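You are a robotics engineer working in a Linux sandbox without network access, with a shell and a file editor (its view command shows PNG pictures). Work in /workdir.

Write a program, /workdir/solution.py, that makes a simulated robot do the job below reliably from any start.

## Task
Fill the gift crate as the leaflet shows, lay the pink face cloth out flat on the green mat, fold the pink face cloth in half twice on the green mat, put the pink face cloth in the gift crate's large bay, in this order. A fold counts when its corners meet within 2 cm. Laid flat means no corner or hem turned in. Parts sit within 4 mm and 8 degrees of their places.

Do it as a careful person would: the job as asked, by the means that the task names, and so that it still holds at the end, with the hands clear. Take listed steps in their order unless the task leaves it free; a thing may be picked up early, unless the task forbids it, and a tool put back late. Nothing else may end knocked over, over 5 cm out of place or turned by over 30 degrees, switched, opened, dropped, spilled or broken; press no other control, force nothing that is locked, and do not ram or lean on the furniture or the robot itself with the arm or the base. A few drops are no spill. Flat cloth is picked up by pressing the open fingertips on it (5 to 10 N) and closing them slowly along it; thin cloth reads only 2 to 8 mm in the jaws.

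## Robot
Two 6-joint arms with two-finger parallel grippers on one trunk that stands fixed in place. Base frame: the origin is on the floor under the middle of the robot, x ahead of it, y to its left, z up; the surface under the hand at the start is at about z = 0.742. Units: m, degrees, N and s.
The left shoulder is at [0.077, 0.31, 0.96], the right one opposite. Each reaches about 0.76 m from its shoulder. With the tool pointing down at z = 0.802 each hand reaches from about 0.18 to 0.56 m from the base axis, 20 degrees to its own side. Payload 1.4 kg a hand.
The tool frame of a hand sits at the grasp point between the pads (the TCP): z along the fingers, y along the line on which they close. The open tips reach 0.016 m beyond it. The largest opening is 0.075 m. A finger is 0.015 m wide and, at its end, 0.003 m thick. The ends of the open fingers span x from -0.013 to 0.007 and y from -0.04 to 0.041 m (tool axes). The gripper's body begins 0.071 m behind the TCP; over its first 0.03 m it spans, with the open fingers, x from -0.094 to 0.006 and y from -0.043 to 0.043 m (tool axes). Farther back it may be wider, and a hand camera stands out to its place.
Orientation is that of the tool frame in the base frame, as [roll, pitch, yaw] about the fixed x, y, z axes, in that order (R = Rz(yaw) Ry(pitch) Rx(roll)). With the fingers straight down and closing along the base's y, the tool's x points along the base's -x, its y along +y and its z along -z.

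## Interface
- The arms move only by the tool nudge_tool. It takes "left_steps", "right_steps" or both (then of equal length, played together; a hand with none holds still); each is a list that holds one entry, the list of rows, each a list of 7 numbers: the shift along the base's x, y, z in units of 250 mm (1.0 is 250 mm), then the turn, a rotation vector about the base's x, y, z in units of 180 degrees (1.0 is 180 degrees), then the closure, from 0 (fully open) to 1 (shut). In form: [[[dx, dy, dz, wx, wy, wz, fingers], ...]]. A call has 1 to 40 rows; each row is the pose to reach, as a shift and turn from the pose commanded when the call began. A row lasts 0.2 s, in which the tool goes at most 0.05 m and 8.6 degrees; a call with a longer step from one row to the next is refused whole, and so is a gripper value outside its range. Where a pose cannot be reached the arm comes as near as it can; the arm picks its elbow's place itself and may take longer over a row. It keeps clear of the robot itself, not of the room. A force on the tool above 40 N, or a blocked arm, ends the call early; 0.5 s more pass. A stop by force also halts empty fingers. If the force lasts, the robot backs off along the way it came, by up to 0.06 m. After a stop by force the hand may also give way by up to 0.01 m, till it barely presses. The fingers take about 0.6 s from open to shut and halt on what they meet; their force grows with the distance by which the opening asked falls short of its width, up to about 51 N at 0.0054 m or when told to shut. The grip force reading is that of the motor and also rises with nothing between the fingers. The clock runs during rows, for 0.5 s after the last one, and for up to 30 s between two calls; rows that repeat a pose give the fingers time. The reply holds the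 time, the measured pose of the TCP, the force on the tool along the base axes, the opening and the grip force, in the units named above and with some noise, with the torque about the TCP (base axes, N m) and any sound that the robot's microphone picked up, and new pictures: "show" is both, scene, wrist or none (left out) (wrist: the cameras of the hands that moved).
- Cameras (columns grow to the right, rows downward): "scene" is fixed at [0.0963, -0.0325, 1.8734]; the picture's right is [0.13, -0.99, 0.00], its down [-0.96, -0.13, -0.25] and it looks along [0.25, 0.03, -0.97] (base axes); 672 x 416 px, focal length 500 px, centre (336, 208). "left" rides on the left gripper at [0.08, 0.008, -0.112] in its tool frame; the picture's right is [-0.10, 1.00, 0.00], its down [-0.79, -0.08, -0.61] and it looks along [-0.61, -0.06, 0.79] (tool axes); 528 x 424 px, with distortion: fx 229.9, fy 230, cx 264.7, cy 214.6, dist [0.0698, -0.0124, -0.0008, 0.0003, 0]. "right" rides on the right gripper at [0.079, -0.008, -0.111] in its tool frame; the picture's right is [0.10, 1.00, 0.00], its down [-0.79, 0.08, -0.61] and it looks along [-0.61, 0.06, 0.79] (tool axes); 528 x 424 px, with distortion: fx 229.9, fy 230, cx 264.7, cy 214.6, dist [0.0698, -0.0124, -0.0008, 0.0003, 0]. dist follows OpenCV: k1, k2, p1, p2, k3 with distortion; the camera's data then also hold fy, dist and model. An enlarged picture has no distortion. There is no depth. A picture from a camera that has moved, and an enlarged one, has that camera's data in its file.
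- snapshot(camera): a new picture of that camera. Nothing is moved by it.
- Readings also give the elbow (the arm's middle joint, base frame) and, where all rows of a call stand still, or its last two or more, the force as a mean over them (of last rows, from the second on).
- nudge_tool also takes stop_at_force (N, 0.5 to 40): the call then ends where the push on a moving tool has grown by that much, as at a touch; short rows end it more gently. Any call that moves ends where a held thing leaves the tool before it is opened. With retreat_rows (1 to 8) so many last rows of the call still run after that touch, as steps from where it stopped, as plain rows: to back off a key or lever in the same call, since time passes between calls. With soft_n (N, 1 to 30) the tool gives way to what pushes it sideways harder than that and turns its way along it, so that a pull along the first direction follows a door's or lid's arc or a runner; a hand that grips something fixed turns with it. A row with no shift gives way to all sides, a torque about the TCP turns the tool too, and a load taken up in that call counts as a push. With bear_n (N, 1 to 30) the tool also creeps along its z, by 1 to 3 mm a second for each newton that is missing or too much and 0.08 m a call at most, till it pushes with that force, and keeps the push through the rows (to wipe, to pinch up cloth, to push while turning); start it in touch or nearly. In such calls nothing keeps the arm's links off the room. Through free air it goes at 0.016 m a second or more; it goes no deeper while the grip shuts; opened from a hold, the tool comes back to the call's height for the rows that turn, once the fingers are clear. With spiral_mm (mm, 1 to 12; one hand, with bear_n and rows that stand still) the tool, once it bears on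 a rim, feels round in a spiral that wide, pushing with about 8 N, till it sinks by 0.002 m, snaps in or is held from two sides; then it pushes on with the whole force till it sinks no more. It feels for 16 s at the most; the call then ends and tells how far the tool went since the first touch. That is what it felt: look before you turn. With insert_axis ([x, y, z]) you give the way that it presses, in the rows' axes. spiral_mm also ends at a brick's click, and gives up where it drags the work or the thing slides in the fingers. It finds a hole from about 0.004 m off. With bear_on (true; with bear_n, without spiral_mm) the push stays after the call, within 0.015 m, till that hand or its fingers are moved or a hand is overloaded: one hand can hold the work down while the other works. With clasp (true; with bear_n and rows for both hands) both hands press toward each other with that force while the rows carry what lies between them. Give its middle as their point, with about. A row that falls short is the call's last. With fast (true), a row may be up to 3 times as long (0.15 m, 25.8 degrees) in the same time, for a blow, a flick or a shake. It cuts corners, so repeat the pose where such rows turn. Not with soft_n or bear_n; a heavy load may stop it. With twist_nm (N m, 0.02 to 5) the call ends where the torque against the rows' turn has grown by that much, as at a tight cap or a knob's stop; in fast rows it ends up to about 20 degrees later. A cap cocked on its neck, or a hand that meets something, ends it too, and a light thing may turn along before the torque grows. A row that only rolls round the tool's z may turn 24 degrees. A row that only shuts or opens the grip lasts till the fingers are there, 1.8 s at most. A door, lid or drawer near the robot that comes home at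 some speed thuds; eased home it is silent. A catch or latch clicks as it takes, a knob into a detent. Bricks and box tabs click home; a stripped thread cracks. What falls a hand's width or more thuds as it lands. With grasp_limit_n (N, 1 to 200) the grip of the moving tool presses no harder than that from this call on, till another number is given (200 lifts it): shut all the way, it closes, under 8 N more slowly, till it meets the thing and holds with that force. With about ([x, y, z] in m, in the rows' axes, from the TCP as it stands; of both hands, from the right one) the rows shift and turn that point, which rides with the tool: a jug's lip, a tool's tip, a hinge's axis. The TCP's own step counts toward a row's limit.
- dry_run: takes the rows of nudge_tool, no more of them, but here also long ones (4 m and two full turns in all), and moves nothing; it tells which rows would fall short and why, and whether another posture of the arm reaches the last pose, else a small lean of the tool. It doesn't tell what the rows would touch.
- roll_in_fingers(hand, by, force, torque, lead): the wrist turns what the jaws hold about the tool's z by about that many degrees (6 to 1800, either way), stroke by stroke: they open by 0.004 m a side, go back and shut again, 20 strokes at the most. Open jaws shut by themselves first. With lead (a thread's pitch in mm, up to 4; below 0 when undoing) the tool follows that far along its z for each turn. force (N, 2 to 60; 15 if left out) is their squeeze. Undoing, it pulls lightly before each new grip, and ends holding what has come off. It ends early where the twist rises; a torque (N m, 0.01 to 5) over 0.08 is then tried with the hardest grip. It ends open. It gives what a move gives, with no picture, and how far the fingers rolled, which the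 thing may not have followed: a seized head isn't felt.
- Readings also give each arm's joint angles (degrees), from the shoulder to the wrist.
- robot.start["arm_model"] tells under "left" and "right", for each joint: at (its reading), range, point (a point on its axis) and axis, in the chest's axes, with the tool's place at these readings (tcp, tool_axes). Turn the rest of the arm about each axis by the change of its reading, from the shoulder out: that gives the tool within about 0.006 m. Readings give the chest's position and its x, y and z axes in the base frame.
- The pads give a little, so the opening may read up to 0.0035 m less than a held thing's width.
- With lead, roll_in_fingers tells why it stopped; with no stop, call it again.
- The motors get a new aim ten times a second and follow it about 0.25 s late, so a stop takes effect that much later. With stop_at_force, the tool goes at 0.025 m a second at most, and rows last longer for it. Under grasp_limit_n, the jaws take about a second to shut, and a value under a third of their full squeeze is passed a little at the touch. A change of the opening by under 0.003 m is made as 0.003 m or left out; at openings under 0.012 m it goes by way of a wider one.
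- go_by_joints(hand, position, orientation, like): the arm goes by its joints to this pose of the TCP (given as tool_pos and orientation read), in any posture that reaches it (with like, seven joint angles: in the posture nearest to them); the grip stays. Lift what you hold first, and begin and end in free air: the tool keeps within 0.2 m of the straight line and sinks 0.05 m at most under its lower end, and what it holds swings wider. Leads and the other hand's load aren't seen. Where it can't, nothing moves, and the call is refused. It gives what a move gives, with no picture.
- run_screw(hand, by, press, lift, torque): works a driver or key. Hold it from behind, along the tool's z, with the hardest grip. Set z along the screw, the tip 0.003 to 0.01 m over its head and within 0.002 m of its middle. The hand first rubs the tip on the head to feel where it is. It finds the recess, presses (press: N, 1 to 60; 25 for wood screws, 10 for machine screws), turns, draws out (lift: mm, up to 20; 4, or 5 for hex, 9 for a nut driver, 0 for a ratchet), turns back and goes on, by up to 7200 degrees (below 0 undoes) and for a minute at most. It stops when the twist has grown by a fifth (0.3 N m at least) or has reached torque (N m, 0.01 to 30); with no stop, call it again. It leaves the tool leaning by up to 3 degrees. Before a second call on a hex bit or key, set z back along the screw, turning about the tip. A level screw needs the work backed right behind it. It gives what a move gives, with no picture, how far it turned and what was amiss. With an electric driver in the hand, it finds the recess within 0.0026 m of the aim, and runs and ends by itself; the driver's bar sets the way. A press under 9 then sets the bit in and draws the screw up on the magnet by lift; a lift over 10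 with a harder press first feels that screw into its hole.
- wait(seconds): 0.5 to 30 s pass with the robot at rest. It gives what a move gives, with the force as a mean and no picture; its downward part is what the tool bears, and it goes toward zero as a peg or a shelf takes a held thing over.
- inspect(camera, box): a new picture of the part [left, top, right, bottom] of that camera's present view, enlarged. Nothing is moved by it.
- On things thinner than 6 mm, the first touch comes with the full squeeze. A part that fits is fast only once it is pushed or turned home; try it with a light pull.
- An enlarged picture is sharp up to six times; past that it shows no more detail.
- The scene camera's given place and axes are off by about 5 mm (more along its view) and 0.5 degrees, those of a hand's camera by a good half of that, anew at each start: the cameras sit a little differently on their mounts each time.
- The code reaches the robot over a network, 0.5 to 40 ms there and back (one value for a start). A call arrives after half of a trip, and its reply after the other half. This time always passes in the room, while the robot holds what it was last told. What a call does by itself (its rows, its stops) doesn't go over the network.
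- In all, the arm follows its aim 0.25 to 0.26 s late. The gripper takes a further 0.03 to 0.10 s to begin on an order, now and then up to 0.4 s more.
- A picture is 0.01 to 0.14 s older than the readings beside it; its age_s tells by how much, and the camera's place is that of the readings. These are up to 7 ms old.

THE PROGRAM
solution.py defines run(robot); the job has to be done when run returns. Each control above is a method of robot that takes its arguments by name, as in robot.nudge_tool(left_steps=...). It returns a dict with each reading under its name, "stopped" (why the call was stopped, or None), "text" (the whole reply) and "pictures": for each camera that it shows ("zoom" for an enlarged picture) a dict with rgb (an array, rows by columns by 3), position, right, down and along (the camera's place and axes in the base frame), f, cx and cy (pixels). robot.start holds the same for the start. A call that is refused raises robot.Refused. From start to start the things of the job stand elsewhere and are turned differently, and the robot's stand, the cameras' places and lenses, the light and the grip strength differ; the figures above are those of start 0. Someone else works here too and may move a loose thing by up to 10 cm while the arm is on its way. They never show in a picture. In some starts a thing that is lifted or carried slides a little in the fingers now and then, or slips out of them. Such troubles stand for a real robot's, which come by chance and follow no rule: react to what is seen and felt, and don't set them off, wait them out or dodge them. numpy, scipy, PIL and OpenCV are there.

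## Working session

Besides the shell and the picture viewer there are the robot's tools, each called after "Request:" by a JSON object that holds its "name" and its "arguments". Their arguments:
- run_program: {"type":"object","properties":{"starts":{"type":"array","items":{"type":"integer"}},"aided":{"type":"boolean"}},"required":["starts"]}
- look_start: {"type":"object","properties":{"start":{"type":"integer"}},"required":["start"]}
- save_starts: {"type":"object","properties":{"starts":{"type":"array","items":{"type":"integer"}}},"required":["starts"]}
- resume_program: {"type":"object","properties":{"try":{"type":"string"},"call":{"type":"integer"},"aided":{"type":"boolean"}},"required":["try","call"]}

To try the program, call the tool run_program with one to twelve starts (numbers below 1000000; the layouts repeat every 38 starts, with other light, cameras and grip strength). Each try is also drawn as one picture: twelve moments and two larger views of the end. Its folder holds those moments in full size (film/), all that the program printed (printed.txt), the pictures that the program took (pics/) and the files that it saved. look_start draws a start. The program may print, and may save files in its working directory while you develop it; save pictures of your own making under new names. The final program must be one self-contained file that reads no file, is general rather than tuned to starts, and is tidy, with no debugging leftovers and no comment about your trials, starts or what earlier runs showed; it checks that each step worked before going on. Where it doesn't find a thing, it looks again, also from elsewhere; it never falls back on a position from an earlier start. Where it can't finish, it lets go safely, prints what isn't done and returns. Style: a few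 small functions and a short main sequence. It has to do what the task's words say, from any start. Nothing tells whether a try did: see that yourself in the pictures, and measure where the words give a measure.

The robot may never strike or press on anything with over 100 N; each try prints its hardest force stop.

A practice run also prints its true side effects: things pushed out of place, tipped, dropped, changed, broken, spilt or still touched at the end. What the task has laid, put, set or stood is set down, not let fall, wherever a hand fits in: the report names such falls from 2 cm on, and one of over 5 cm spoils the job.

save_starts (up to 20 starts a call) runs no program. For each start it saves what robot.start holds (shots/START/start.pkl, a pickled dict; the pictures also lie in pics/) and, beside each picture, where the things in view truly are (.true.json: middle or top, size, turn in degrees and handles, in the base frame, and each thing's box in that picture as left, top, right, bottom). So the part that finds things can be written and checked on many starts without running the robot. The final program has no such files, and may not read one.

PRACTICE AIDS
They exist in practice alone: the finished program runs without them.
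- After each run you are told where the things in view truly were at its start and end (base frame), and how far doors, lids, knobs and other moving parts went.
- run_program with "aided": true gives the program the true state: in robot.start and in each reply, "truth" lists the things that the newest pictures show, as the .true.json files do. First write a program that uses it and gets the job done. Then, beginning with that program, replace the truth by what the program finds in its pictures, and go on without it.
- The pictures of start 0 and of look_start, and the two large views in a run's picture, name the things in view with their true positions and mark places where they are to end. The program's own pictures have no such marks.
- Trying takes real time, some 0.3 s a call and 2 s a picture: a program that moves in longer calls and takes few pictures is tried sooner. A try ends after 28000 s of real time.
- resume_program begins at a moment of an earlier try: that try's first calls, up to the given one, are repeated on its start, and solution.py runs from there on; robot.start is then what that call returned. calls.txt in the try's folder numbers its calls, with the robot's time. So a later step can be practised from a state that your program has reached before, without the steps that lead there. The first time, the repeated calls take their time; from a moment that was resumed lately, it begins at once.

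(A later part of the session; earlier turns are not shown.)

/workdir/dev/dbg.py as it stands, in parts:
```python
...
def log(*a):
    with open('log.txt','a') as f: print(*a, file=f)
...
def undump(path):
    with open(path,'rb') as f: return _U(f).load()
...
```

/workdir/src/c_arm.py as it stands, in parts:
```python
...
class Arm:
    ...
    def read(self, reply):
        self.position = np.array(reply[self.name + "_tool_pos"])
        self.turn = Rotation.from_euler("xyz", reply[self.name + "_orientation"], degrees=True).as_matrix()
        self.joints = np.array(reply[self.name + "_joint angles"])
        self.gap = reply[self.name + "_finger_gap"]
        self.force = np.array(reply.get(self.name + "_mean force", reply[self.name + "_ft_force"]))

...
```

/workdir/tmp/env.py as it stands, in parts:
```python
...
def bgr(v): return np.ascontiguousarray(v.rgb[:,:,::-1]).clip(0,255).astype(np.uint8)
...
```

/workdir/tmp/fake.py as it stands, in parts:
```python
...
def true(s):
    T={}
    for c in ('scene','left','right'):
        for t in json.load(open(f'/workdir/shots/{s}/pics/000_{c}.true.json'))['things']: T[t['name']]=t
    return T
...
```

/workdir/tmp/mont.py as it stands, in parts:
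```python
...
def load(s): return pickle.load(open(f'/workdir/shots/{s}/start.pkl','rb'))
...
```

```bash
cd /workdir && cat src/c_arm.py src/e_things.py
```

```text
# ---------------------------------------------------------------- arms

JOINTS = [0, 1, 3, 4, 5, 6]  # the third reading belongs to no joint
UPPER_ARM, FOREARM, WRIST, HAND, HAND_OFFSET, ELBOW_STRAIGHT = 0.2638, 0.2522, 0.0743, 0.165, 0.0441, 13.6
CAMERA = np.array([0.08, 0.0, -0.112])
FINGER_EDGE = np.array([[0.0056, 0.0080, -0.012], [0.0056, 0.0055, 0.002], [0.0056, 0.0030, 0.016],
                        [0.0056, 0.0006, 0.016], [-0.0018, -0.0002, 0.016], [-0.022, 0.0007, 0.0]])
FINGER_BASE = np.array([[0.0056, 0.024, -0.05], [0.0056, 0.027, -0.065], [0.0056, 0.0, -0.065], [-0.08, 0.0, -0.05]])
PALM = np.array(list(itertools.product((-0.094, 0.006), (-0.048, 0.048), (-0.06, -0.15))))


def both_fingers(points, gap):
    one = points + [0, gap / 2, 0]
    return one, one * [1, -1, 1]


class Arm:
    """Kinematics and the latest readings of one arm."""

    def __init__(self, name, start):
        model, chest = start["arm_model"][name], np.array(start["chest position"])
        self.name, self.side = name, 1 if name == "left" else -1
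        self.zero, self.limits = np.array(model["at"]), np.array(model["range"])
        self.points, self.axes = np.array(model["point"]) + chest, np.array(model["axis"], float)
        self.home = np.array(model["tcp"]) + chest, np.array(model["tool_axes"]).T
        self.base = at(self.points[0], self.points[1, 2])
        self.opening = OPEN
        self.finger_fits = [(np.zeros(3), np.eye(3) / 0.003 ** 2)]
        self.read(start)
        camera = start["pictures"][name]
        self.mount = (self.turn.T @ (camera["position"] - self.position),
                      self.turn.T @ np.stack([camera["right"], camera["down"], camera["along"]], 1))

    def read(self, reply):
        self.position = np.array(reply[self.name + "_tool_pos"])
        self.turn = Rotation.from_euler("xyz", reply[self.name + "_orientation"], degrees=True).as_matrix()
        self.joints = np.array(reply[self.name + "_joint angles"])
        self.gap = reply[self.name + "_finger_gap"]
        self.force = np.array(reply.get(self.name + "_mean force", reply[self.name + "_ft_force"]))

    @property
    def finger_offset(self):
        """Where the fingers are seen by the hand's camera, against where they should be (tool axes)."""
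        return np.linalg.solve(sum(w for _, w in self.finger_fits), sum(w @ x for x, w in self.finger_fits))

    def forward(self, joints):
        """The tool's position and axes, and a point and the axis of each joint."""
        turn, shift, lines = np.eye(3), np.zeros(3), []
        for i in JOINTS:
            lines.append((turn @ self.points[i] + shift, turn @ self.axes[i]))
            step = rot(self.axes[i] * np.radians(joints[i] - self.zero[i]))
            turn, shift = turn @ step, shift + turn @ (self.points[i] - step @ self.points[i])
        return turn @ self.home[0] + shift, turn @ self.home[1], lines

    def inverse(self, position, turn):
        """Joint angles for a pose; beyond reach the elbow's angle falls below straight."""
        along = turn[:, 2]
        wrist = position - HAND * along - HAND_OFFSET * turn[:, 0] - self.base
        out = unit(at(wrist, 0.0))
        pitch = np.arctan2(along @ out, along[2]) % (2 * np.pi)
        r, h = wrist @ out - 0.02 - WRIST * np.sin(pitch), wrist[2] - WRIST * np.cos(pitch)
        cosine = np.clip((r * r + h * h - UPPER_ARM ** 2 - FOREARM ** 2) / (2 * UPPER_ARM * FOREARM), -1, None)
        bend = np.arccos(min(cosine, 1))
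        shoulder = np.degrees(np.arctan2(r, h) - np.arctan2(FOREARM * np.sin(bend), UPPER_ARM + FOREARM * np.cos(bend)))
        elbow = np.degrees(bend) + ELBOW_STRAIGHT - 60 * max(cosine - 1, 0)
        yaw_axis = np.cos(pitch) * out - np.sin(pitch) * UP
        roll = np.degrees(np.arctan2(np.cross(yaw_axis, turn[:, 0]) @ along, yaw_axis @ turn[:, 0]))
        swing = np.degrees(np.arcsin(np.clip(along @ np.cross(UP, out), -1, 1)))
        return np.array([-self.side * bearing(out), shoulder, 0, elbow, np.degrees(pitch) - shoulder - elbow,
                         90 + self.side * swing, -self.side * roll])

    def slack(self, position, turn):
        """Degrees left to the nearest joint limit or to a stretched elbow; below zero the pose is out of reach."""
        joints = self.inverse(position, turn)
        room = np.minimum(joints - self.limits[:, 0], self.limits[:, 1] - joints)[JOINTS]
        return min(room.min(), (joints[3] - ELBOW_STRAIGHT - 6) / 2)

    def within_reach(self, position, turn):
        """This pose, or where it is too far, the same place of the fingertips with the tool leaning outward."""
        tips, axis = position + TIP * turn[:, 2], np.cross(unit(at(position - self.base, 0.0)), UP)
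        for tilt in np.radians(np.arange(0, 40, 0.5)):
            leaning = rot(tilt * axis) @ turn
            joints = self.inverse(tips - TIP * leaning[:, 2], leaning)
            if joints[3] > ELBOW_STRAIGHT + 7 and joints[4] < self.limits[4, 1] - 1.5:
                return tips - TIP * leaning[:, 2], leaning
        return position, turn

    def outward(self, xy):
        return bearing(np.asarray(xy)[:2] - self.base[:2])

    def distance(self, xy):
        return length(np.asarray(xy)[:2] - self.base[:2])


def twist_columns(lines, pivot):
    return np.array([np.r_[np.cross(axis, pivot - point), axis] for point, axis in lines]).T


@dataclass
class Stance:
    """How the unknown errors move one camera in one posture. Twists are a shift of the pivot and a turn."""
    camera: str
    joints: np.ndarray
    shared: np.ndarray
    own: np.ndarray
    play: np.ndarray

    @staticmethod
    def of(camera, pivot, arm=None, joints=np.zeros(7)):
        slide = np.eye(6)[:, :2] * 0.012
        shared = np.c_[slide, twist_columns([([0.4, 0, MAT_Z], UP)], pivot) * 0.02]
        if arm is None:
            return Stance(camera, joints, shared, np.diag([0.006] * 3 + [0.009] * 3), np.diag([1e-4] * 6))
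        _, turn, lines = arm.forward(joints)
        jacobian = twist_columns(lines, pivot)
        mount = np.kron(np.diag([0.007, 0.03]), turn)
        return Stance(camera, joints, shared, np.c_[mount, jacobian * 0.025, np.eye(6)[:, :3] * 0.003],
                      jacobian * np.radians([0.35, 0.35, 0.45, 0.6, 0.7, 0.9]))

    def covariance(self, other):
        common = self.shared @ other.shared.T
        if self.camera != other.camera:
            return common
        apart = length(self.joints - other.joints)
        alike = 1.5 * np.exp(-0.5 * (apart / 60) ** 2) + 0.25 * np.exp(-apart / 6)
        return common + self.own @ other.own.T + alike * self.play @ other.play.T


class Calibration:
    """Learns from pictures of known things how far the cameras are from where they are read (a Gaussian process)."""

    def __init__(self):
        self.records, self.gram, self.weights = [], np.zeros((0, 0)), np.zeros(0)

    def cross(self, stance):
        blocks = [stance.covariance(old) @ root.T for old, root, _ in self.records]
        return np.concatenate(blocks, 1) if blocks else np.zeros((6, 0))

    def twist(self, stance):
        return self.cross(stance) @ self.weights

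    def doubt(self, stance):
        cross = self.cross(stance)
        known = cross @ np.linalg.solve(self.gram, cross.T)
        return stance.covariance(stance) - known + 0.06 * stance.play @ stance.play.T + 1e-8 * np.eye(6)

    def learn(self, stance, correction, information):
        """Take in a fit that corrected twist(stance), made with doubt(stance) as its prior."""
        values, vectors = np.linalg.eigh(information)
        root = (vectors * np.sqrt(np.maximum(values, 1.0))).T
        measured = root @ self.twist(stance) + root @ correction + np.linalg.solve(
            root.T, np.linalg.solve(self.doubt(stance), correction))
        cross = root @ self.cross(stance)
        own = root @ (stance.covariance(stance) + 0.03 * stance.play @ stance.play.T) @ root.T + np.eye(6)
        self.gram = np.block([[self.gram, cross.T], [cross, own]])
        self.records.append((stance, root, measured))
        self.weights = np.linalg.solve(self.gram, np.concatenate([m for _, _, m in self.records]))



# ---------------------------------------------------------------- the crate and its contents

def block(size, low, high, centre=(0, 0)):
    return np.concatenate([at(rectangle(size, centre), z) for z in (low, high)])


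def lathe(*profile):
    """A round body from pairs of radius and height."""
    return np.concatenate([ring(z * UP, r, 48)[:, 0] for r, z in profile])


def silhouette(view, pieces, step=0.002):
    """The outline of a body made of convex pieces, as points with directions."""
    hulls = [cv2.convexHull(np.float32(view.project(piece)), returnPoints=False, clockwise=True)[:, 0] for piece in pieces]
    borders = [np.float32(view.project(piece[hull])) for piece, hull in zip(pieces, hulls)]
    edges = []
    for piece, hull, own in zip(pieces, hulls, borders):
        corners = piece[hull]
        sides = np.roll(corners, -1, 0) - corners
        starts = np.r_[0, np.cumsum(length(sides))]
        for way in np.arange(step / 2, starts[-1], step):
            i = np.searchsorted(starts, way) - 1
            point = corners[i] + (way - starts[i]) * unit(sides[i])
            pixel = tuple(view.project(point))
            if all(border is own or cv2.pointPolygonTest(border, pixel, True) < -1 for border in borders):
                edges.append([point, unit(sides[i])])
    return np.array(edges).reshape(-1, 2, 3)
```

```bash
cd /workdir && cat src/d_rig.py
```

```text
# ---------------------------------------------------------------- moving and looking

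SAFE_Z = 0.835  # above everything that stands on the table within reach


@dataclass
class Goal:
    """A pose of a tool and an opening of its fingers; what is left out stays as it is."""
    position: np.ndarray = None
    turn: np.ndarray = None
    opening: float = None


def lowest(position, turn):
    """Height of the lowest point of a hand."""
    points = np.r_[np.concatenate(both_fingers(FINGER_EDGE, OPEN)), PALM, [CAMERA]] @ turn.T + position
    return min(points[:-1, 2].min(), points[-1, 2] - 0.022)


def in_steps(paths, shift_limit, turn_limit):
    """Paths of poses and openings, by hand, cut into steps that are no longer than this and keep time."""
    rows = {arm: path[:1] for arm, path in paths.items()}
    for stops in list(zip(*paths.values()))[1:]:
        legs = {arm: (rows[arm][-1], stop[0] - rows[arm][-1][0], rotvec(stop[1] @ rows[arm][-1][1].T), stop[2])
                for arm, stop in zip(paths, stops)}
        count = int(np.ceil(max(max(length(shift) / shift_limit, length(turn) / turn_limit, 1e-3)
                                for _, shift, turn, _ in legs.values())))
        for arm, ((position, axes, opening), shift, turn, wanted) in legs.items():
            rows[arm] += [(position + t * shift, rot(t * turn) @ axes, opening + t * (wanted - opening))
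                          for t in np.arange(1, count + 1) / count]
    return rows


def mat_edge(inside, outside):
    return is_green(inside) * is_table(outside)


def finger_edge(inside, _outside):
    return ramp(length(inside[..., :2] - [-0.03, 0.1]), 0.25, 0.15) * ramp(inside[..., 2], -0.4, -0.7)


class Rig:
    """The robot, moved and seen in true coordinates."""

    def __init__(self, robot):
        self.robot = robot
        self.left, self.right = self.arms = [Arm(name, robot.start) for name in ("left", "right")]
        self.frames = {name: [0, 0, *picture["rgb"].shape[1::-1]] for name, picture in robot.start["pictures"].items()}
        self.whites, self.wide = {}, {}
        self.calibration = Calibration()
        self.mat, self.mat_yaw = None, 0.0

    def other(self, arm):
        return self.right if arm is self.left else self.left

    def call(self, control, **arguments):
        reply = getattr(self.robot, control)(**arguments)
        for arm in self.arms:
            arm.read(reply)
        return reply

    def corrected(self, arm, position, turn, joints):
        twist = self.calibration.twist(Stance.of(arm.name, position, arm, joints))
        true_turn = rot(twist[3:]) @ turn
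        return position + twist[:3] + true_turn @ arm.finger_offset, true_turn

    def pose(self, arm):
        """The true position and axes of a tool."""
        return self.corrected(arm, arm.position, arm.turn, arm.joints)

    def reading(self, arm, position, turn):
        """The pose that is read when the tool truly has this one."""
        read, read_turn = position, turn
        for _ in range(2):
            true, true_turn = self.corrected(arm, read, read_turn, arm.inverse(read, read_turn))
            read, read_turn = read + position - true, turn @ true_turn.T @ read_turn
        return read, read_turn

    def slack(self, arm, position, turn):
        return arm.slack(*self.reading(arm, position, turn))

    def play(self, rows, **options):
        """Send rows of read poses and openings, by hand. Returns why the motion stopped early, or None."""
        origins = {arm: (arm.position, arm.turn) for arm in rows}
        for first in range(0, len(next(iter(rows.values()))), 40):
            steps = {}
            for arm, path in rows.items():
                (position, turn), part = origins[arm], path[first:first + 40]
                steps[arm.name + "_steps"] = [[[*((p - position) / 0.25).tolist(), *(rotvec(t @ turn.T) / np.pi).tolist(),
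                                                float(np.clip(1 - o / OPEN, 0, 1))] for p, t, o in part]]
                origins[arm], arm.opening = part[-1][:2], part[-1][2]
            stopped = self.call("nudge_tool", **steps, **options)["stopped"]
            if stopped:
                return stopped
        return None

    def through(self, paths, speed=0.2, rest=0, **options):
        """Move in straight lines through read poses and openings, all hands in step, at up to speed (m/s)."""
        rows = in_steps({arm: [(arm.position, arm.turn, arm.opening), *path] for arm, path in paths.items()},
                        0.2 * speed, min(0.13, speed))
        rows = in_steps({arm: path[:1] + [(*arm.within_reach(p, t), o) for p, t, o in path[1:]]
                         for arm, path in rows.items()}, 0.048, 0.145)
        stopped = self.play({arm: path[1:] + path[-1:] * rest for arm, path in rows.items()}, **options)
        if not stopped and any(length(arm.position - path[-1][0]) > 0.025 for arm, path in rows.items()):
            return "the hand did not get there"
        return stopped

    def move(self, goals, speed=0.2, **options):
        """Move in straight lines through each hand's list of goals."""
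        paths = {}
        for arm, wanted in goals.items():
            (position, turn), opening, paths[arm] = self.pose(arm), arm.opening, []
            for goal in wanted:
                position = position if goal.position is None else np.asarray(goal.position, float)
                turn = turn if goal.turn is None else goal.turn
                opening = opening if goal.opening is None else goal.opening
                paths[arm].append((*self.reading(arm, position, turn), opening))
        return self.through(paths, speed, **options)

    def go(self, arm, position=None, turn=None, opening=None, speed=0.2, **options):
        return self.move({arm: [Goal(position, turn, opening)]}, speed, **options)

    def shift(self, arm, by, speed=0.1, **options):
        return self.through({arm: [(arm.position + by, arm.turn, arm.opening)]}, speed, **options)

    def settle(self, goals, within=0.0015, speed=0.1):
        """Go to a pose with each hand, and again while friction leaves one short of it."""
        for _ in range(3):
            stopped = self.move({arm: [goal] for arm, goal in goals.items()}, speed)
            if stopped or all(length(self.pose(arm)[0] - goal.position) < within for arm, goal in goals.items()):
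                return stopped
        return None

    def fingers(self, arm, opening, rows=2, **options):
        steps = [(arm.position, arm.turn, arm.opening + (opening - arm.opening) * (i + 1) / rows) for i in range(rows)]
        return self.play({arm: steps + steps[-1:]}, **options)

    def travel(self, arm, position, turn, opening=None, floor=SAFE_Z, speed=0.22):
        """Go by the joints, with the hand above floor between the two ends."""
        opening = arm.opening if opening is None else opening
        end = self.reading(arm, np.asarray(position, float), turn)
        ends = [(p + UP * max(floor - lowest(p, t), 0), t) for p, t in ((arm.position, arm.turn), end)]
        first, last = (arm.inverse(*pose) for pose in ends)
        path = [(*ends[0], arm.opening)] if ends[0][0][2] > arm.position[2] + 0.003 else []
        for t in np.linspace(0, 1, int(abs(last - first).max() / 14) + 2)[1:-1]:
            p, axes, _ = arm.forward(first + t * (last - first))
            path.append((p + UP * max(floor - lowest(p, axes), 0), axes, opening))
        if ends[1][0][2] > end[0][2] + 0.003:
            path.append((*ends[1], opening))
        return self.through({arm: path + [(*end, opening)]}, speed)

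    def park(self, arm):
        """Take a hand out of the other's way."""
        position, turn = arm.base + [0.17, arm.side * 0.24, 0.02], fingers_down(arm.side * 55)
        if length(arm.position - position) > 0.04:
            self.travel(arm, position, turn, OPEN, floor=0.9)

    def picture(self, camera, box):
        """A picture with the camera's pose as it is read."""
        data = self.robot.inspect(camera=camera, box=[int(round(b)) for b in box])["pictures"]["zoom"]
        view = View(data["rgb"].astype(np.float32), np.array(data["position"]),
                    np.stack([data["right"], data["down"], data["along"]], 1), data["f"],
                    np.array([data["cx"], data["cy"]]), hidden=np.zeros(data["rgb"].shape[:2], np.uint8))
        if box == self.frames[camera]:
            self.whites[camera] = table_white(view.rgb, self.whites.get(camera))
            self.wide[camera] = view.f, view.centre
        view.white = self.whites[camera]
        return view

    def look(self, camera, at_points=None):
        """A view by a camera, the whole or enlarged on some points, with its pose refined on the mat's edges."""
        arm = next((arm for arm in self.arms if arm.name == camera), None)
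        if arm is not None:
            self.call("wait", seconds=0.5)
        pivot = arm.position if arm else np.array([0.1, 0.0, 1.8])
        stance = Stance.of(camera, pivot, arm, arm.joints) if arm else Stance.of(camera, pivot)
        view = self.picture(camera, self.frames[camera] if at_points is None else self.box(camera, at_points))
        if arm is not None:
            view = self.without_hand(arm, view)
        if self.mat is not None:
            edges, twist = polyline(at(self.mat_corners(), MAT_Z), 70), self.calibration.twist(stance)
            fit = fit_outline(view.shifted(twist, pivot), lambda x: pixel_pairs(view.shifted(twist + x, pivot), edges),
                              self.calibration.doubt(stance), mat_edge)
            if fit.met.sum() >= 15 and fit.share > 0.25:
                self.calibration.learn(stance, fit.x, fit.information)
        return view.shifted(self.calibration.twist(stance), pivot)

    def box(self, camera, points):
        """The part of a camera's picture in which these points lie."""
        arm = next((arm for arm in self.arms if arm.name == camera), None)
        if arm is None:
            position, axes = self.scene_pose
        else:
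            position, turn = self.pose(arm)
            position = position + turn @ (arm.mount[0] - arm.finger_offset)
            axes = turn @ arm.mount[1]
        pixels = View(None, position, axes, *self.wide[camera]).project(points)
        size = np.array(self.frames[camera][2:])
        half = np.minimum((np.ptp(pixels, axis=0) / 2 + 6).clip(size / 12), size / 2)
        middle = np.clip((pixels.max(0) + pixels.min(0)) / 2, half, size - half)
        return [*(middle - half), *(middle + half)]

    def without_hand(self, arm, view):
        """Mask the hand in its own camera's picture, and measure where the open fingers are."""
        if len(arm.finger_fits) < 5 and arm.gap > OPEN - 0.001:
            one, two = both_fingers(FINGER_EDGE, OPEN)
            edges = np.r_[polyline(one, 7, False), polyline(two[::-1], 7, False)]
            fit = fit_outline(view, lambda x: pixel_pairs(view, placed(edges, arm.position + arm.turn @ x, arm.turn)),
                              np.eye(3) * 0.003 ** 2, finger_edge)
            if fit.met.sum() > 0.6 * len(edges):
                arm.finger_fits.append((fit.x, fit.information))
        pieces = (*both_fingers(np.r_[FINGER_EDGE, FINGER_BASE], arm.gap), PALM)
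        return view.without([arm.position + (piece + arm.finger_offset) @ arm.turn.T for piece in pieces])

    def mat_corners(self):
        return rectangle(MAT_SIZE, self.mat, self.mat_yaw)

    def on_mat(self, x, y):
        """A place given from the mat's middle along its sides."""
        return self.mat + spin(self.mat_yaw)[:2, :2] @ [x, y]


def grid(centre, half, step):
    """Points of a level square grid: rows go along y and columns along x."""
    ticks = np.arange(-half, half + step / 2, step)
    return np.stack(np.meshgrid(ticks, ticks), -1) + centre[:2]


def from_above(view, points, z):
    """The tints that a view shows at points of a level plane, and whether it shows them."""
    pixels = view.project(at(points, z))
    return view.tint(view.sample(view.rgb, pixels)), view.shows(pixels)


def best_match(evidence, points, size, yaws, border=0.0, is_round=False):
    """Where a rectangle or a disc best covers the evidence on a grid, with none in its border: score, place, yaw."""
    step, found = points[0, 1, 0] - points[0, 0, 0], []
    around = grid(np.zeros(2), step * np.ceil((length(size) / 2 + border) / step), step)
    for yaw in yaws:
        beyond = length(around) - size[0] / 2 if is_round else (abs(around @ spin(yaw)[:2, :2]) - np.divide(size, 2)).max(-1)
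        inside, outside = ramp(beyond, step / 2, -step / 2), (beyond > border / 3) & (beyond < border)
        kernel = np.float32(inside / inside.sum() - outside / max(outside.sum(), 1))
        score = cv2.GaussianBlur(cv2.filter2D(np.float32(evidence), -1, kernel), (0, 0), 0.7)
        found.append((score.max() - 1e-5 * abs(yaw), np.unravel_index(score.argmax(), score.shape), yaw))
    score, cell, yaw = max(found)
    return score, points[cell], yaw


def find_mat(rig):
    """Find the green mat, by the fixed camera and the hands' cameras."""
    points = grid(np.array([0.45, 0.0]), 0.7, 0.005)
    for attempt in range(3):
        evidence = 0
        for camera, trust in (("scene", 1.0), ("left", 0.2), ("right", 0.2)):
            view = rig.look(camera)
            colours, seen = from_above(view, points, MAT_Z)
            evidence += trust * seen * (is_green(colours) - is_table(colours))
            if camera == "scene":
                rig.scene_pose = view.position, view.axes
        score, place, yaw = best_match(evidence, points, MAT_SIZE, np.arange(-30, 30.1, 1.5))
        if score > (0.45 if attempt == 0 else 0.2):
            rig.mat, rig.mat_yaw = place, yaw
            return
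        for arm in rig.arms:
            rig.travel(arm, arm.base + [0.22, arm.side * (0.2 - 0.3 * attempt), 0.03],
                       fingers_down(arm.side * 15 * (1 - 3 * attempt)))
    raise Trouble("the green mat was not found")


def clear_of_room(rig, position, turn):
    """Whether a hand above the mat keeps off the robot's stand and the leaflets that lean behind the mat."""
    points = np.r_[PALM, [CAMERA * 1.2, [0, 0, TIP], [-0.11, 0, -0.2]]] @ turn.T + position
    ahead = (points[:, :2] - rig.mat) @ heading(rig.mat_yaw)
    at_stand = (points[:, 0] < 0.185) & (abs(points[:, 1]) < 0.45) & (points[:, 2] < 0.91)
    return not at_stand.any() and (ahead < 0.19 + 0.35 * (points[:, 2] - TABLE_Z)).all() and points[:, 0].min() > 0.1


def viewpoints(rig, arm, points, distances=(0.26, 0.32, 0.38, 0.44, 0.5, 0.56)):
    """Poses from which a hand's camera shows these points past its fingers, best first, each with its yaw."""
    middle, found = points.mean(0), []
    for yaw, lean, distance in itertools.product(arm.outward(middle) + np.arange(-105, 106, 15), (-12, 0, 12, 24, 36), distances):
        turn = fingers_down(yaw, lean)
        axes = turn @ arm.mount[1]
        sight = axes @ unit(np.array([0, -0.46, 1]))
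        eye = middle - distance * sight
        position = eye - turn @ arm.mount[0]
        if arm.slack(position, turn) < 7 or lowest(position, turn) < SAFE_Z or not clear_of_room(rig, position, turn):
            continue
        local = (points - eye) @ axes
        u, v = local[:, :2].T / local[:, 2]
        margin = np.minimum(np.minimum(1.05 - abs(u), v + 0.88), np.clip(0.8 * (abs(u) - 0.35), 0, 0.5) - 0.12 - v)
        over_stand = points[:, 0] + (eye[0] - points[:, 0]) * (0.89 - points[:, 2]) / (eye[2] - points[:, 2]) - 0.17
        missed = np.minimum(np.minimum(margin, 3 * over_stand), 0).mean()
        effort = abs(arm.inverse(position, turn) - arm.joints).max() / 400
        found.append((30 * missed - distance - sight[2] - effort, yaw, position, turn))
    return [pose[1:] for pose in sorted(found, key=lambda pose: -pose[0])]


def tour(rig, arm, points, count, apart=40, **options):
    """Take a hand's camera to places, some degrees apart, from which it sees these points."""
    used = []
    for yaw, position, turn in viewpoints(rig, arm, points, **options):
        if len(used) < count and all(abs(wrap(yaw - old)) >= apart for old in used):
            used.append(yaw)
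            rig.travel(arm, position, turn)
            yield
```

```bash
cd /workdir && cat dev/dbg.py dev/cl.py dev/e12.py dev/e4.py dev/e5.py dev/e7.py dev/e8.py dev/e9.py; cat mk.sh tmp/env.py tmp/show.sh
```

```text
# ---- DEV helpers
import pickle, os
np.set_printoptions(precision=4, suppress=True, linewidth=200)
def log(*a):
    with open('log.txt','a') as f: print(*a, file=f)
def mm(v): return (np.asarray(v)*1000).round(1).tolist()
def truth(r,name):
    for t in r.get('truth',[]):
        if t['name']==name: return t
class Spy:
    def __init__(s,robot): s.r=robot; s.start=robot.start; s.Refused=robot.Refused; s.n=0; s.last=robot.start; s.T={}; s.note(robot.start); s.clock=0
    def odd(s,k,r):
        t=[l for l in r.get('text','').split('\n') if any(w in l for w in ('short','reach','clear','limit','sound','thud','left the'))]
        if t: log('  TEXT',s.n,k,' | '.join(t)[:400])
    def note(s,r):
        for t in r.get('truth',[]): s.T[t['name']]=t
    def __getattr__(s,k):
        def f(**kw):
            s.n+=1; r=getattr(s.r,k)(**kw); s.last=r; s.note(r); s.odd(k,r); s.clock=r.get('clock',s.clock); return r
        return f
class _P(pickle.Pickler):
    def persistent_id(s,o):
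        if isinstance(o,type) and globals().get(o.__name__) is o and o.__module__==Rig.__module__: return o.__name__
        if isinstance(o,Spy): return 'None'
class _U(pickle.Unpickler):
    def persistent_load(s,k): return globals().get(k)
def dump(o,path):
    with open(path,'wb') as f: _P(f).dump(o)
def undump(path):
    with open(path,'rb') as f: return _U(f).load()
def save_state(rig,name,*extra):
    dump((rig,extra),f'{name}.pkl'); log('STATE',name,'call',rig.robot.n)
def shot(rig,tag,top=0.85):
    P=np.concatenate([at(rig.mat_corners(),z) for z in (MAT_Z,top)])
    v=rig.picture('scene',rig.box('scene',P)); rig.nshot=getattr(rig,'nshot',0)+1
    cv2.imwrite(f's{rig.nshot:02d}_{tag}.png',v.rgb[:,:,::-1].astype(np.uint8)); t=rig.robot.T.get('pink face cloth')
    if t: log(tag,t['lies_open'],t['top_z'],(np.array(t['own_corners'])*1000).astype(int).tolist(),{k:v for k,v in t.items() if k not in ('name','lies_open','top_z','own_corners','box','middle','size','kind')} if rig.__dict__.pop('full',0) else '')
    return t
def brief(rig,tag,arms=None):
    log(tag,(rig.robot.last.get('stopped') or '')[:70],*[f"{a.name[0]} {mm(rig.pose(a)[0]+TIP*rig.pose(a)[1][:,2])} f{a.force.round(1)} gap{a.gap*1000:.1f}" for a in arms or rig.arms])
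def start_rig(robot):
    rig=Rig(Spy(robot)); find_mat(rig)
    b=rig.robot.T["gift crate's large bay"]['top']; rig.off=rig.mat-(np.array(b[:2])+[-0.019,0.325])
    rig.look('scene')
    for arm in rig.arms:
        rig.park(rig.other(arm))
        for _ in tour(rig,arm,at(rig.mat_corners(),MAT_Z),3):
            rig.look(arm.name); f=rig.last_fit; log(arm.name,f.met.sum(),round(f.share,2),mm(f.x[:3]),np.degrees(f.x[3:]).round(1),mm(arm.finger_offset))
    return rig
def load_rig(robot,path):
    rig,extra=undump(path); rig.robot=Spy(robot); rig.call('wait',seconds=0.5); return rig
def corners(rig,tag,top=0.85): return np.array(shot(rig,tag,top)['own_corners'])+np.r_[rig.off,0]
def press_close(rig,arms,force=7,rows=8,mode='bear'):
    for a in arms:
        rig.shift(a,-0.04*UP,stop_at_force=4); brief(rig," touch",[a])
        still=[(a.position,a.turn,a.opening)]
        close=[(a.position,a.turn,a.opening*(1-(i+1)/rows)) for i in range(rows)]
        if mode=='bear': rig.play({a:still*3+close},bear_n=force)
        elif mode=='axis': rig.play({a:still*3+close},bear_n=force,insert_axis=[0,0,-1])
        else: rig.play({a:[(p-mode*UP,t,o) for p,t,o in still*2+close+close[-1:]]})
        brief(rig,' shut',[a])
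def pinch(rig,T,gap=0.05,**kw):
    for a,(xy,R) in T.items(): rig.travel(a,at(xy,0.81)-TIP*R[:,2],R,gap,floor=0.81)
    rig.settle({a:Goal(at(xy,0.756)-TIP*R[:,2],R) for a,(xy,R) in T.items()},0.003); brief(rig,' near',list(T))
    press_close(rig,list(T),**kw)
def tipgoal(p,R,o=None): return Goal(np.asarray(p)-TIP*R[:,2],R,o)
def apinch(rig,T,gap=0.04,force=7,rows=8,z0=0.758):
    """T: arm -> (xy of centre, R, anchor direction xy (unit, toward the fixed finger) or 0)"""
    for a,(xy,R,d) in T.items(): rig.travel(a,at(xy,0.80)-TIP*R[:,2],R,gap,floor=0.80)
    rig.settle({a:Goal(at(xy,z0)-TIP*R[:,2],R) for a,(xy,R,d) in T.items()},0.002); brief(rig,' near',list(T))
    for a,(xy,R,d) in T.items():
        rig.shift(a,-0.04*UP,stop_at_force=4); brief(rig," touch",[a])
    P={}
    for a,(xy,R,d) in T.items():
        P[a]=[(a.position,a.turn,gap)]*3+[(a.position+at(d,0)*gap/2*t,a.turn,gap*(1-t)) for t in np.arange(1,rows+1)/rows]
    rig.play(P,bear_n=force,insert_axis=[0,0,-1]); brief(rig,' shut',list(T))
def tip(rig,a): p,R=rig.pose(a); return p+TIP*R[:,2]
def report(c,pairs): log('   meet',[mm(c[i]-c[j])[:2] for i,j in pairs])

def chk(rig,goals):
    for a,gs in goals.items():
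        s=[round(rig.slack(a,g.position,g.turn)) for g in gs]
        if min(s)<1: log('   SLACK',a.name,s)
    return goals
def roll(R,deg): return R@rot([np.radians(deg),0,0])
def run(robot):
    rig=Rig(Spy(robot)); find_mat(rig); V=[]; L,R=rig.arms
    lane=at([rig.on_mat(x,y) for x in (-0.15,0.05,0.3) for y in (0.15,0.36)]+[rig.on_mat(x,0) for x in (-0.15,0.15)],MAT_Z)
    side=at([rig.on_mat(x,y) for x in (-0.17,0.15) for y in (0.15,-0.2,-0.42)],MAT_Z)
    rig.park(R)
    for _ in tour(rig,L,lane,4,apart=35): V.append(('left',rig.look('left'),L.joints.copy()))
    rig.park(L)
    for _ in tour(rig,R,side,3): V.append(('right',rig.look('right'),R.joints.copy()))
    rig.park(R)
    V.append(('scene',rig.look('scene',np.r_[lane,side]),None))
    for t in V: t[1].rgb=t[1].rgb.astype(np.uint8)
    dump((rig,V),'survey.pkl'); log('calls',rig.robot.n,rig.robot.clock)
def run(robot):
    rig=start_rig(robot); L,R=rig.arms; save_state(rig,'cal')
    c=corners(rig,'start')[:,:2]; mid=c.mean(0)
    RL,RR=fingers_down(-15,30),fingers_down(0,20)
    rig.park(R)
    try: pinch(rig,{R:(c[2]+0.032*unit(mid-c[2]),RR),L:(c[3]+0.032*unit(mid-c[3]),RL)},mode='axis')
    except Exception as e: print(e); return
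    rig.look('left'); rig.look('right')
    rig.move({a:[Goal(rig.pose(a)[0]+0.08*UP)] for a in rig.arms},0.1); brief(rig,'lift')
    T=fingers_down(0,35)
    def both(pts,w): return {a:[tipgoal(at(rig.on_mat(x,a.side*w/2),z),T) for x,z in pts] for a in rig.arms}
    rig.move(both([(0.08,1.0)],0.19),0.15); brief(rig,'up'); shot(rig,'up',1.05); save_state(rig,'up')
def run(robot):
    rig=load_rig(robot,'/workdir/runs/010_start5/up.pkl'); L,R=rig.arms
    def both(pts,w,lean): return {a:[tipgoal(at(rig.on_mat(x,a.side*w/2),z),fingers_down(0,l)) for (x,z),l in zip(pts,lean)] for a in rig.arms}
    rig.move(both([(-0.13,1.01)],0.195,[25]),0.12); brief(rig,'back'); shot(rig,'back',1.05)
    rig.move(both([(-0.08,0.955),(-0.0,0.87)],0.195,[25,25]),0.08); brief(rig,'half'); shot(rig,'half',1.05)
    rig.move(both([(0.08,0.78),(0.10,0.755)],0.195,[25,25]),0.08); brief(rig,'down'); shot(rig,'down',0.85)
    rig.through({a:[(a.position,a.turn,0.03)] for a in rig.arms},rest=2)
    rig.move({a:[Goal(rig.pose(a)[0]+0.08*UP)] for a in rig.arms},0.1); brief(rig,'lift')
    rig.look('left'); rig.look('right')
    rig.park(R); rig.full=1; shot(rig,'flat'); save_state(rig,'flat')
def run(robot):
    rig=load_rig(robot,'/workdir/runs/011_start5/flat.pkl'); L,R=rig.arms
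    c=corners(rig,'flat')[:,:2]
    ex=unit(c[3]+c[2]-c[0]-c[1]); ey=np.array([-ex[1],ex[0]]); yaw=bearing(ex)
    gap=0.04; T={}; E={}; Y={}
    for a,far,near in ((L,3,0),(R,2,1)):
        Q=c[far]-a.side*0.014*ey
        for tw,lean in [(t,l) for t in (75,60,45) for l in (20,30,38)]:
            u=heading(yaw+a.side*(90-tw)); I=Q-0.032*u; Rr=fingers_down(yaw-a.side*tw,lean)
            if rig.slack(a,at(I+gap/2*u,0.79)-TIP*Rr[:,2],Rr)>3: break
        log(a.name,tw,lean); T[a]=(I+gap/2*u,Rr,-u); Y[a]=(tw,lean)
        d=I-c[far]; E[a]=c[near]-(d@ex)*ex+(d@ey)*ey+0.005*ex
    apinch(rig,T,gap); shot(rig,'pinched'); rig.look('left'); rig.look('right')
    S={a:tip(rig,a) for a in rig.arms}
    def path(ts): return chk(rig,{a:[tipgoal(at(S[a][:2]+(E[a]-S[a][:2])*t,0.745+h),fingers_down(yaw-a.side*(Y[a][0]+(95-Y[a][0])*t),Y[a][1]+(25-Y[a][1])*t)) for t,h in ts] for a in rig.arms})
    rig.move(path([(0.04,0.03),(0.2,0.07),(0.5,0.09)]),0.08); brief(rig,'top'); shot(rig,'top')
    rig.move(path([(0.8,0.06),(0.96,0.028),(1.0,0.016)]),0.08); brief(rig,'down'); shot(rig,'down')
    rig.through({a:[(a.position,a.turn,0.04)] for a in rig.arms},rest=2); shot(rig,'open')
    rig.move({a:[Goal(rig.pose(a)[0]-at(0.05*ex,0)),Goal(rig.pose(a)[0]+0.08*UP-at(0.05*ex,0))] for a in rig.arms},0.08); brief(rig,'lift')
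    rig.look('left'); rig.look('right')
    rig.full=1; c=corners(rig,'fold1'); report(c,[(0,3),(1,2)]); save_state(rig,'fold1')
def run(robot):
    rig=load_rig(robot,'/workdir/runs/013_start5/fold1.pkl'); L,R=rig.arms
    rig.park(R)
    t=shot(rig,'f1'); q=np.array(t['corners'])[:,:2]+rig.off  # near right, far right, far left, near left
    A=(q[2]+q[3])/2; B=(q[0]+q[1])/2; u=unit(A-B); yaw=bearing(u)-90
    gap=0.045; I=A-0.037*u; a=L
    R0=roll(fingers_down(yaw,10),4); log(R0[:,1])
    if R0[2,1]>0: R0=roll(fingers_down(yaw,10),-4)
    apinch(rig,{a:(I+gap/2*u,R0,-u)},gap); shot(rig,'pinched'); rig.look('left')
    S=tip(rig,a); E=B+(0.037+0.008)*u
    def path(ts): return chk(rig,{a:[tipgoal(at(S[:2]+(E-S[:2])*t,0.748+h),fingers_down(yaw,10)) for t,h in ts]})
    rig.move(path([(0.04,0.03),(0.2,0.065),(0.5,0.085)]),0.08); brief(rig,'top'); shot(rig,'top')
    rig.move(path([(0.8,0.06),(0.96,0.034),(1.0,0.024)]),0.08); brief(rig,'down'); shot(rig,'down')
    rig.through({a:[(a.position,a.turn,0.045)]},rest=2); shot(rig,'open')
    rig.move({a:[Goal(rig.pose(a)[0]-at(0.06*u,0)),Goal(rig.pose(a)[0]+0.08*UP-at(0.06*u,0))]},0.08); brief(rig,'lift')
    rig.look('left'); rig.park(L)
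    rig.full=1; c=corners(rig,'fold2'); report(c,[(0,3),(1,2),(0,1),(3,2)]); save_state(rig,'fold2')
def run(robot):
    rig=load_rig(robot,'/workdir/runs/014_start5/fold2.pkl'); L,R=rig.arms
    rig.park(L); t=shot(rig,'f2'); q=np.array(t['corners'])[:,:2]+rig.off  # near right, far right, far left, near left
    A=(q[0]+q[1])/2; B=(q[2]+q[3])/2; u=unit(A-B); yaw=bearing(u)+90
    gap=0.055; I=A-0.046*u; a=R
    R0=roll(fingers_down(yaw,5),-6); log(R0[:,1])
    if R0[2,1]<0: R0=roll(fingers_down(yaw,5),6)
    import types
    apinch(rig,{a:(I+gap/2*u,R0,-u)},gap,z0=0.775); shot(rig,'pinched'); rig.look('right')
    S=tip(rig,a); bay=rig.on_mat(0.019,-0.325); T=fingers_down(0,5)
    rig.move(chk(rig,{a:[tipgoal(S+[0,0.01,0.04],R0),tipgoal(S+[0,0.05,0.12],T),tipgoal(at([bay[0],S[1]],0.90),T)]}),0.08); brief(rig,'up'); shot(rig,'up'); rig.look('right')
    rig.move(chk(rig,{a:[tipgoal(at(bay+[0,0.04],0.90),T),tipgoal(at(bay+[0,0.04],0.86),T)]}),0.08); brief(rig,'over'); shot(rig,'over'); rig.look('right')
    rig.move(chk(rig,{a:[tipgoal(at(bay+[0,0.02],0.82),T),tipgoal(at(bay+[0,-0.02],0.775),T),tipgoal(at(bay+[0,-0.025],0.762),T)]}),0.06); brief(rig,'down'); shot(rig,'down'); rig.look('right')
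    rig.through({a:[(a.position,a.turn,0.055)]},rest=2); shot(rig,'open')
    rig.move({a:[Goal(rig.pose(a)[0]+0.04*UP),Goal(rig.pose(a)[0]+0.15*UP+[0.03,0.02,0])]},0.08); brief(rig,'lift')
    rig.look('right')
    rig.full=1; c=corners(rig,'bay'); report(c,[(0,3),(1,2),(0,1),(3,2)]); save_state(rig,'bay')
#!/bin/bash
cd /workdir; cat src/*.py > solution.py; for f in "$@"; do cat dev/$f.py >> solution.py; done; python3 -m py_compile solution.py
import glob,json,sys,pickle
sys.path.insert(0,'/workdir/tmp')
for f in sorted(glob.glob('/workdir/src/*.py')): exec(compile(open(f).read(),f,'exec'))
exec(open('/workdir/dev/dbg.py').read())
from grid import grid as montage
def true(s):
    T={}
    for c in ('scene','left','right'):
        for t in json.load(open(f'/workdir/shots/{s}/pics/000_{c}.true.json'))['things']: T[t['name']]=t
    return T
def bgr(v): return np.ascontiguousarray(v.rgb[:,:,::-1]).clip(0,255).astype(np.uint8)
def dots(im,P,col=(0,255,0),r=1):
    for p in np.reshape(P,(-1,2)):
        if abs(p).max()<5000: cv2.circle(im,tuple(np.rint(p*16).astype(int)),int(r*16),col,-1,cv2.LINE_AA,4)
    return im
#!/bin/bash
# usage: show.sh cols scale glob
d=$(ls -d /workdir/runs/*|tail -1); c=$1; s=$2; shift; shift; cd $d; python3 /workdir/tmp/grid.py $c $s $(eval ls "$@")
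```

```bash
cd /workdir && ls runs | tail -20; ls shots/4 shots/4/pics; python3 -c "
import json
d=json.load(open('shots/4/pics/000_scene.true.json'))
print(json.dumps(d)[:4000])
"; cat tmp/fake.py
```

```text
007_start9
008_start5
009_start5
010_start5
011_start5
012_start5
013_start5
014_start5
015_start5
016_start5
017_start5
018_start5
019_start11
019_start13
019_start27
019_start29
019_start33
019_start4
019_start6
019_start8
shots/4:
pics
start.pkl

shots/4/pics:
000_left.json
000_left.png
000_left.true.json
000_right.json
000_right.png
000_right.true.json
000_scene.json
000_scene.png
000_scene.true.json
{"time_s": 0.0, "things": [{"name": "soap dish", "centre": [0.257, 0.253, 0.751], "size": [0.085, 0.056, 0.023], "yaw": 109.0, "tilt": 0, "foot_top_z": [0.74, 0.763], "box": [230, 200, 267, 221]}, {"name": "round soap", "centre": [0.393, 0.225, 0.752], "size": [0.052, 0.052, 0.024], "yaw": -92.0, "tilt": 0, "foot_top_z": [0.74, 0.764], "box": [299, 202, 323, 216]}, {"name": "bath oil vial", "centre": [0.593, 0.218, 0.776], "size": [0.024, 0.024, 0.072], "yaw": 136.0, "tilt": 0, "foot_top_z": [0.74, 0.812], "box": [394, 180, 406, 214]}, {"name": "salt jar", "centre": [0.742, 0.125, 0.773], "size": [0.042, 0.042, 0.066], "yaw": 13.0, "tilt": 0, "foot_top_z": [0.74, 0.806]}, {"name": "pink face cloth", "centre": [0.388, -0.007, 0.763], "corners": [[0.306, 0.05, 0.755], [0.452, -0.13, 0.745], [0.494, -0.057, 0.77], [0.428, 0.087, 0.747]], "top_z": 0.8, "own_corners": [[0.368, 0.066, 0.751], [0.338, -0.034, 0.745], [0.452, -0.13, 0.745], [0.428, 0.087, 0.747]], "lies_open": 0.34, "box": [274, 214, 390, 271]}, {"name": "green mat", "top": [0.383, -0.025, 0.742], "size": [0.406, 0.376], "yaw": 90.0}, {"name": "gift crate's large bay", "top": [0.402, -0.35, 0.745], "size":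 [0.188, 0.19], "yaw": 90.0}, {"name": "yellow cap", "centre": [0.262, 0.441, 0.753], "size": [0.016, 0.016, 0.018], "yaw": -90.0, "tilt": 0, "foot_top_z": [0.744, 0.762]}, {"name": "green cap", "centre": [0.303, 0.441, 0.753], "size": [0.016, 0.016, 0.018], "yaw": -90.0, "tilt": 0, "foot_top_z": [0.744, 0.762]}, {"name": "pink cap", "centre": [0.262, 0.4, 0.753], "size": [0.016, 0.016, 0.018], "yaw": -90.0, "tilt": 0, "foot_top_z": [0.744, 0.762]}, {"name": "yellow cap", "centre": [0.303, 0.4, 0.753], "size": [0.016, 0.016, 0.018], "yaw": -90.0, "tilt": 0, "foot_top_z": [0.744, 0.762]}, {"name": "pink cap", "centre": [0.344, 0.441, 0.753], "size": [0.016, 0.016, 0.018], "yaw": -90.0, "tilt": 0, "foot_top_z": [0.744, 0.762], "box": [278, 185, 285, 193]}, {"name": "green cap", "centre": [0.262, 0.359, 0.753], "size": [0.016, 0.016, 0.018], "yaw": -90.0, "tilt": 0, "foot_top_z": [0.744, 0.762], "box": [246, 194, 253, 200]}, {"name": "green cap", "centre": [0.344, 0.4, 0.753], "size": [0.016, 0.016, 0.018], "yaw": -90.0, "tilt": 0, "foot_top_z": [0.744, 0.762]}, {"name": "cap tray", "centre": [0.303, 0.4, 0.744], "size": [0.15, 0.15, 0.009], "yaw": -90.0, "tilt": 0, "foot_top_z": [0.74, 0.749], "box": [235, 188, 299, 206]}, {"name": "yellow cap", "centre": [0.303, 0.359, 0.753], "size": [0.016, 0.016, 0.018], "yaw": -90.0, "tilt": 0, "foot_top_z": [0.744, 0.762], "box": [263, 193, 270, 202]}]}
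import glob,json
for f in sorted(glob.glob('/workdir/src/[a-d]_*.py')): exec(open(f).read())
import pickle
class Fake:
    def __init__(s,n): s.start=pickle.load(open(f'/workdir/shots/{n}/start.pkl','rb'))
    def wait(s,**k): return s.start
    def inspect(s,camera,box):
        c=dict(s.start['pictures'][camera])
        if 'dist' in c: c['rgb']=cv2.undistort(c['rgb'],np.array([[c['f'],0,c['cx']],[0,c['fy'],c['cy']],[0,0,1]]),c['dist'])
        return {'pictures':{'zoom':c}}
def true(s):
    T={}
    for c in ('scene','left','right'):
        for t in json.load(open(f'/workdir/shots/{s}/pics/000_{c}.true.json'))['things']: T[t['name']]=t
    return T
if __name__=='__main__':
  for s in range(38):
    mat=np.array(true(s)["gift crate's large bay"]['top'][:2])+[-0.019,0.325]
    rig=Rig(Fake(s))
    try: find_mat(rig); rig.look('scene'); print(s,((rig.mat-mat)*1000).round(),rig.mat_yaw,rig.last_fit.met.sum(),end=' | ')
    except AttributeError as e: print(s,'needs more',end=' | ')
```

```bash
cd /workdir && cat > tmp/s1.py <<'E'
exec(open('/workdir/tmp/env.py').read())
for grp,name in (((4,8),'a'),((11,13),'b'),((27,29),'c'),((33,6),'d')):
    ims=[]
    for s in grp:
        rig,V=undump(f'runs/019_start{s}/survey.pkl')
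        for c,v,j in V:
            ims.append(cv2.resize(bgr(v),(480,385)))
        print(s,[v.rgb.shape for c,v,j in V],open(f'runs/019_start{s}/log.txt').read()[-300:])
    montage(ims,4,f'tmp/{name}.png')
E
python3 tmp/s1.py; cat tmp/grid.py
```

```text
4 [(425, 528, 3), (425, 528, 3), (425, 528, 3), (425, 528, 3), (425, 528, 3), (425, 528, 3), (425, 528, 3), (416, 672, 3)] calls 30 53.2

8 [(425, 528, 3), (425, 528, 3), (425, 528, 3), (425, 528, 3), (425, 528, 3), (425, 528, 3), (425, 528, 3), (416, 672, 3)] calls 30 46.2

11 [(425, 528, 3), (425, 528, 3), (425, 528, 3), (425, 528, 3), (425, 528, 3), (425, 528, 3), (425, 528, 3), (416, 672, 3)] calls 30 51.3

13 [(425, 528, 3), (425, 528, 3), (425, 528, 3), (425, 528, 3), (425, 528, 3), (425, 528, 3), (425, 528, 3), (416, 672, 3)] calls 37 53.9

27 [(425, 528, 3), (425, 528, 3), (425, 528, 3), (425, 528, 3), (425, 528, 3), (425, 528, 3), (425, 528, 3), (416, 672, 3)] calls 30 47.5

29 [(425, 528, 3), (425, 528, 3), (425, 528, 3), (425, 528, 3), (425, 528, 3), (425, 528, 3), (425, 528, 3), (416, 672, 3)] calls 30 55.2

33 [(425, 528, 3), (425, 528, 3), (425, 528, 3), (425, 528, 3), (425, 528, 3), (425, 528, 3), (425, 528, 3), (416, 672, 3)] calls 37 48.1

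6 [(425, 528, 3), (425, 528, 3), (425, 528, 3), (425, 528, 3), (425, 528, 3), (425, 528, 3), (425, 528, 3), (416, 672, 3)] calls 30 53.9

import cv2,sys,numpy as np
def grid(ims,cols,out,scale=1.0):
    h=max(i.shape[0] for i in ims); w=max(i.shape[1] for i in ims)
    ims=[cv2.copyMakeBorder(i if i.ndim==3 else cv2.cvtColor(i,cv2.COLOR_GRAY2BGR),0,h-i.shape[0],0,w-i.shape[1],0) for i in ims]
    while len(ims)%cols: ims.append(np.zeros_like(ims[0]))
    g=np.vstack([np.hstack(ims[i:i+cols]) for i in range(0,len(ims),cols)])
    if scale!=1: g=cv2.resize(g,None,fx=scale,fy=scale,interpolation=cv2.INTER_AREA)
    cv2.imwrite(out,g)
if __name__=='__main__':
    cols=int(sys.argv[1]); sc=float(sys.argv[2]); ims=[]
    for f in sys.argv[3:]:
        im=cv2.imread(f); cv2.putText(im,f.split('/')[-1][:-4],(3,18),0,0.6,(0,255,255),2); ims.append(im)
    grid(ims,cols,'/workdir/tmp/a.png',sc)
```

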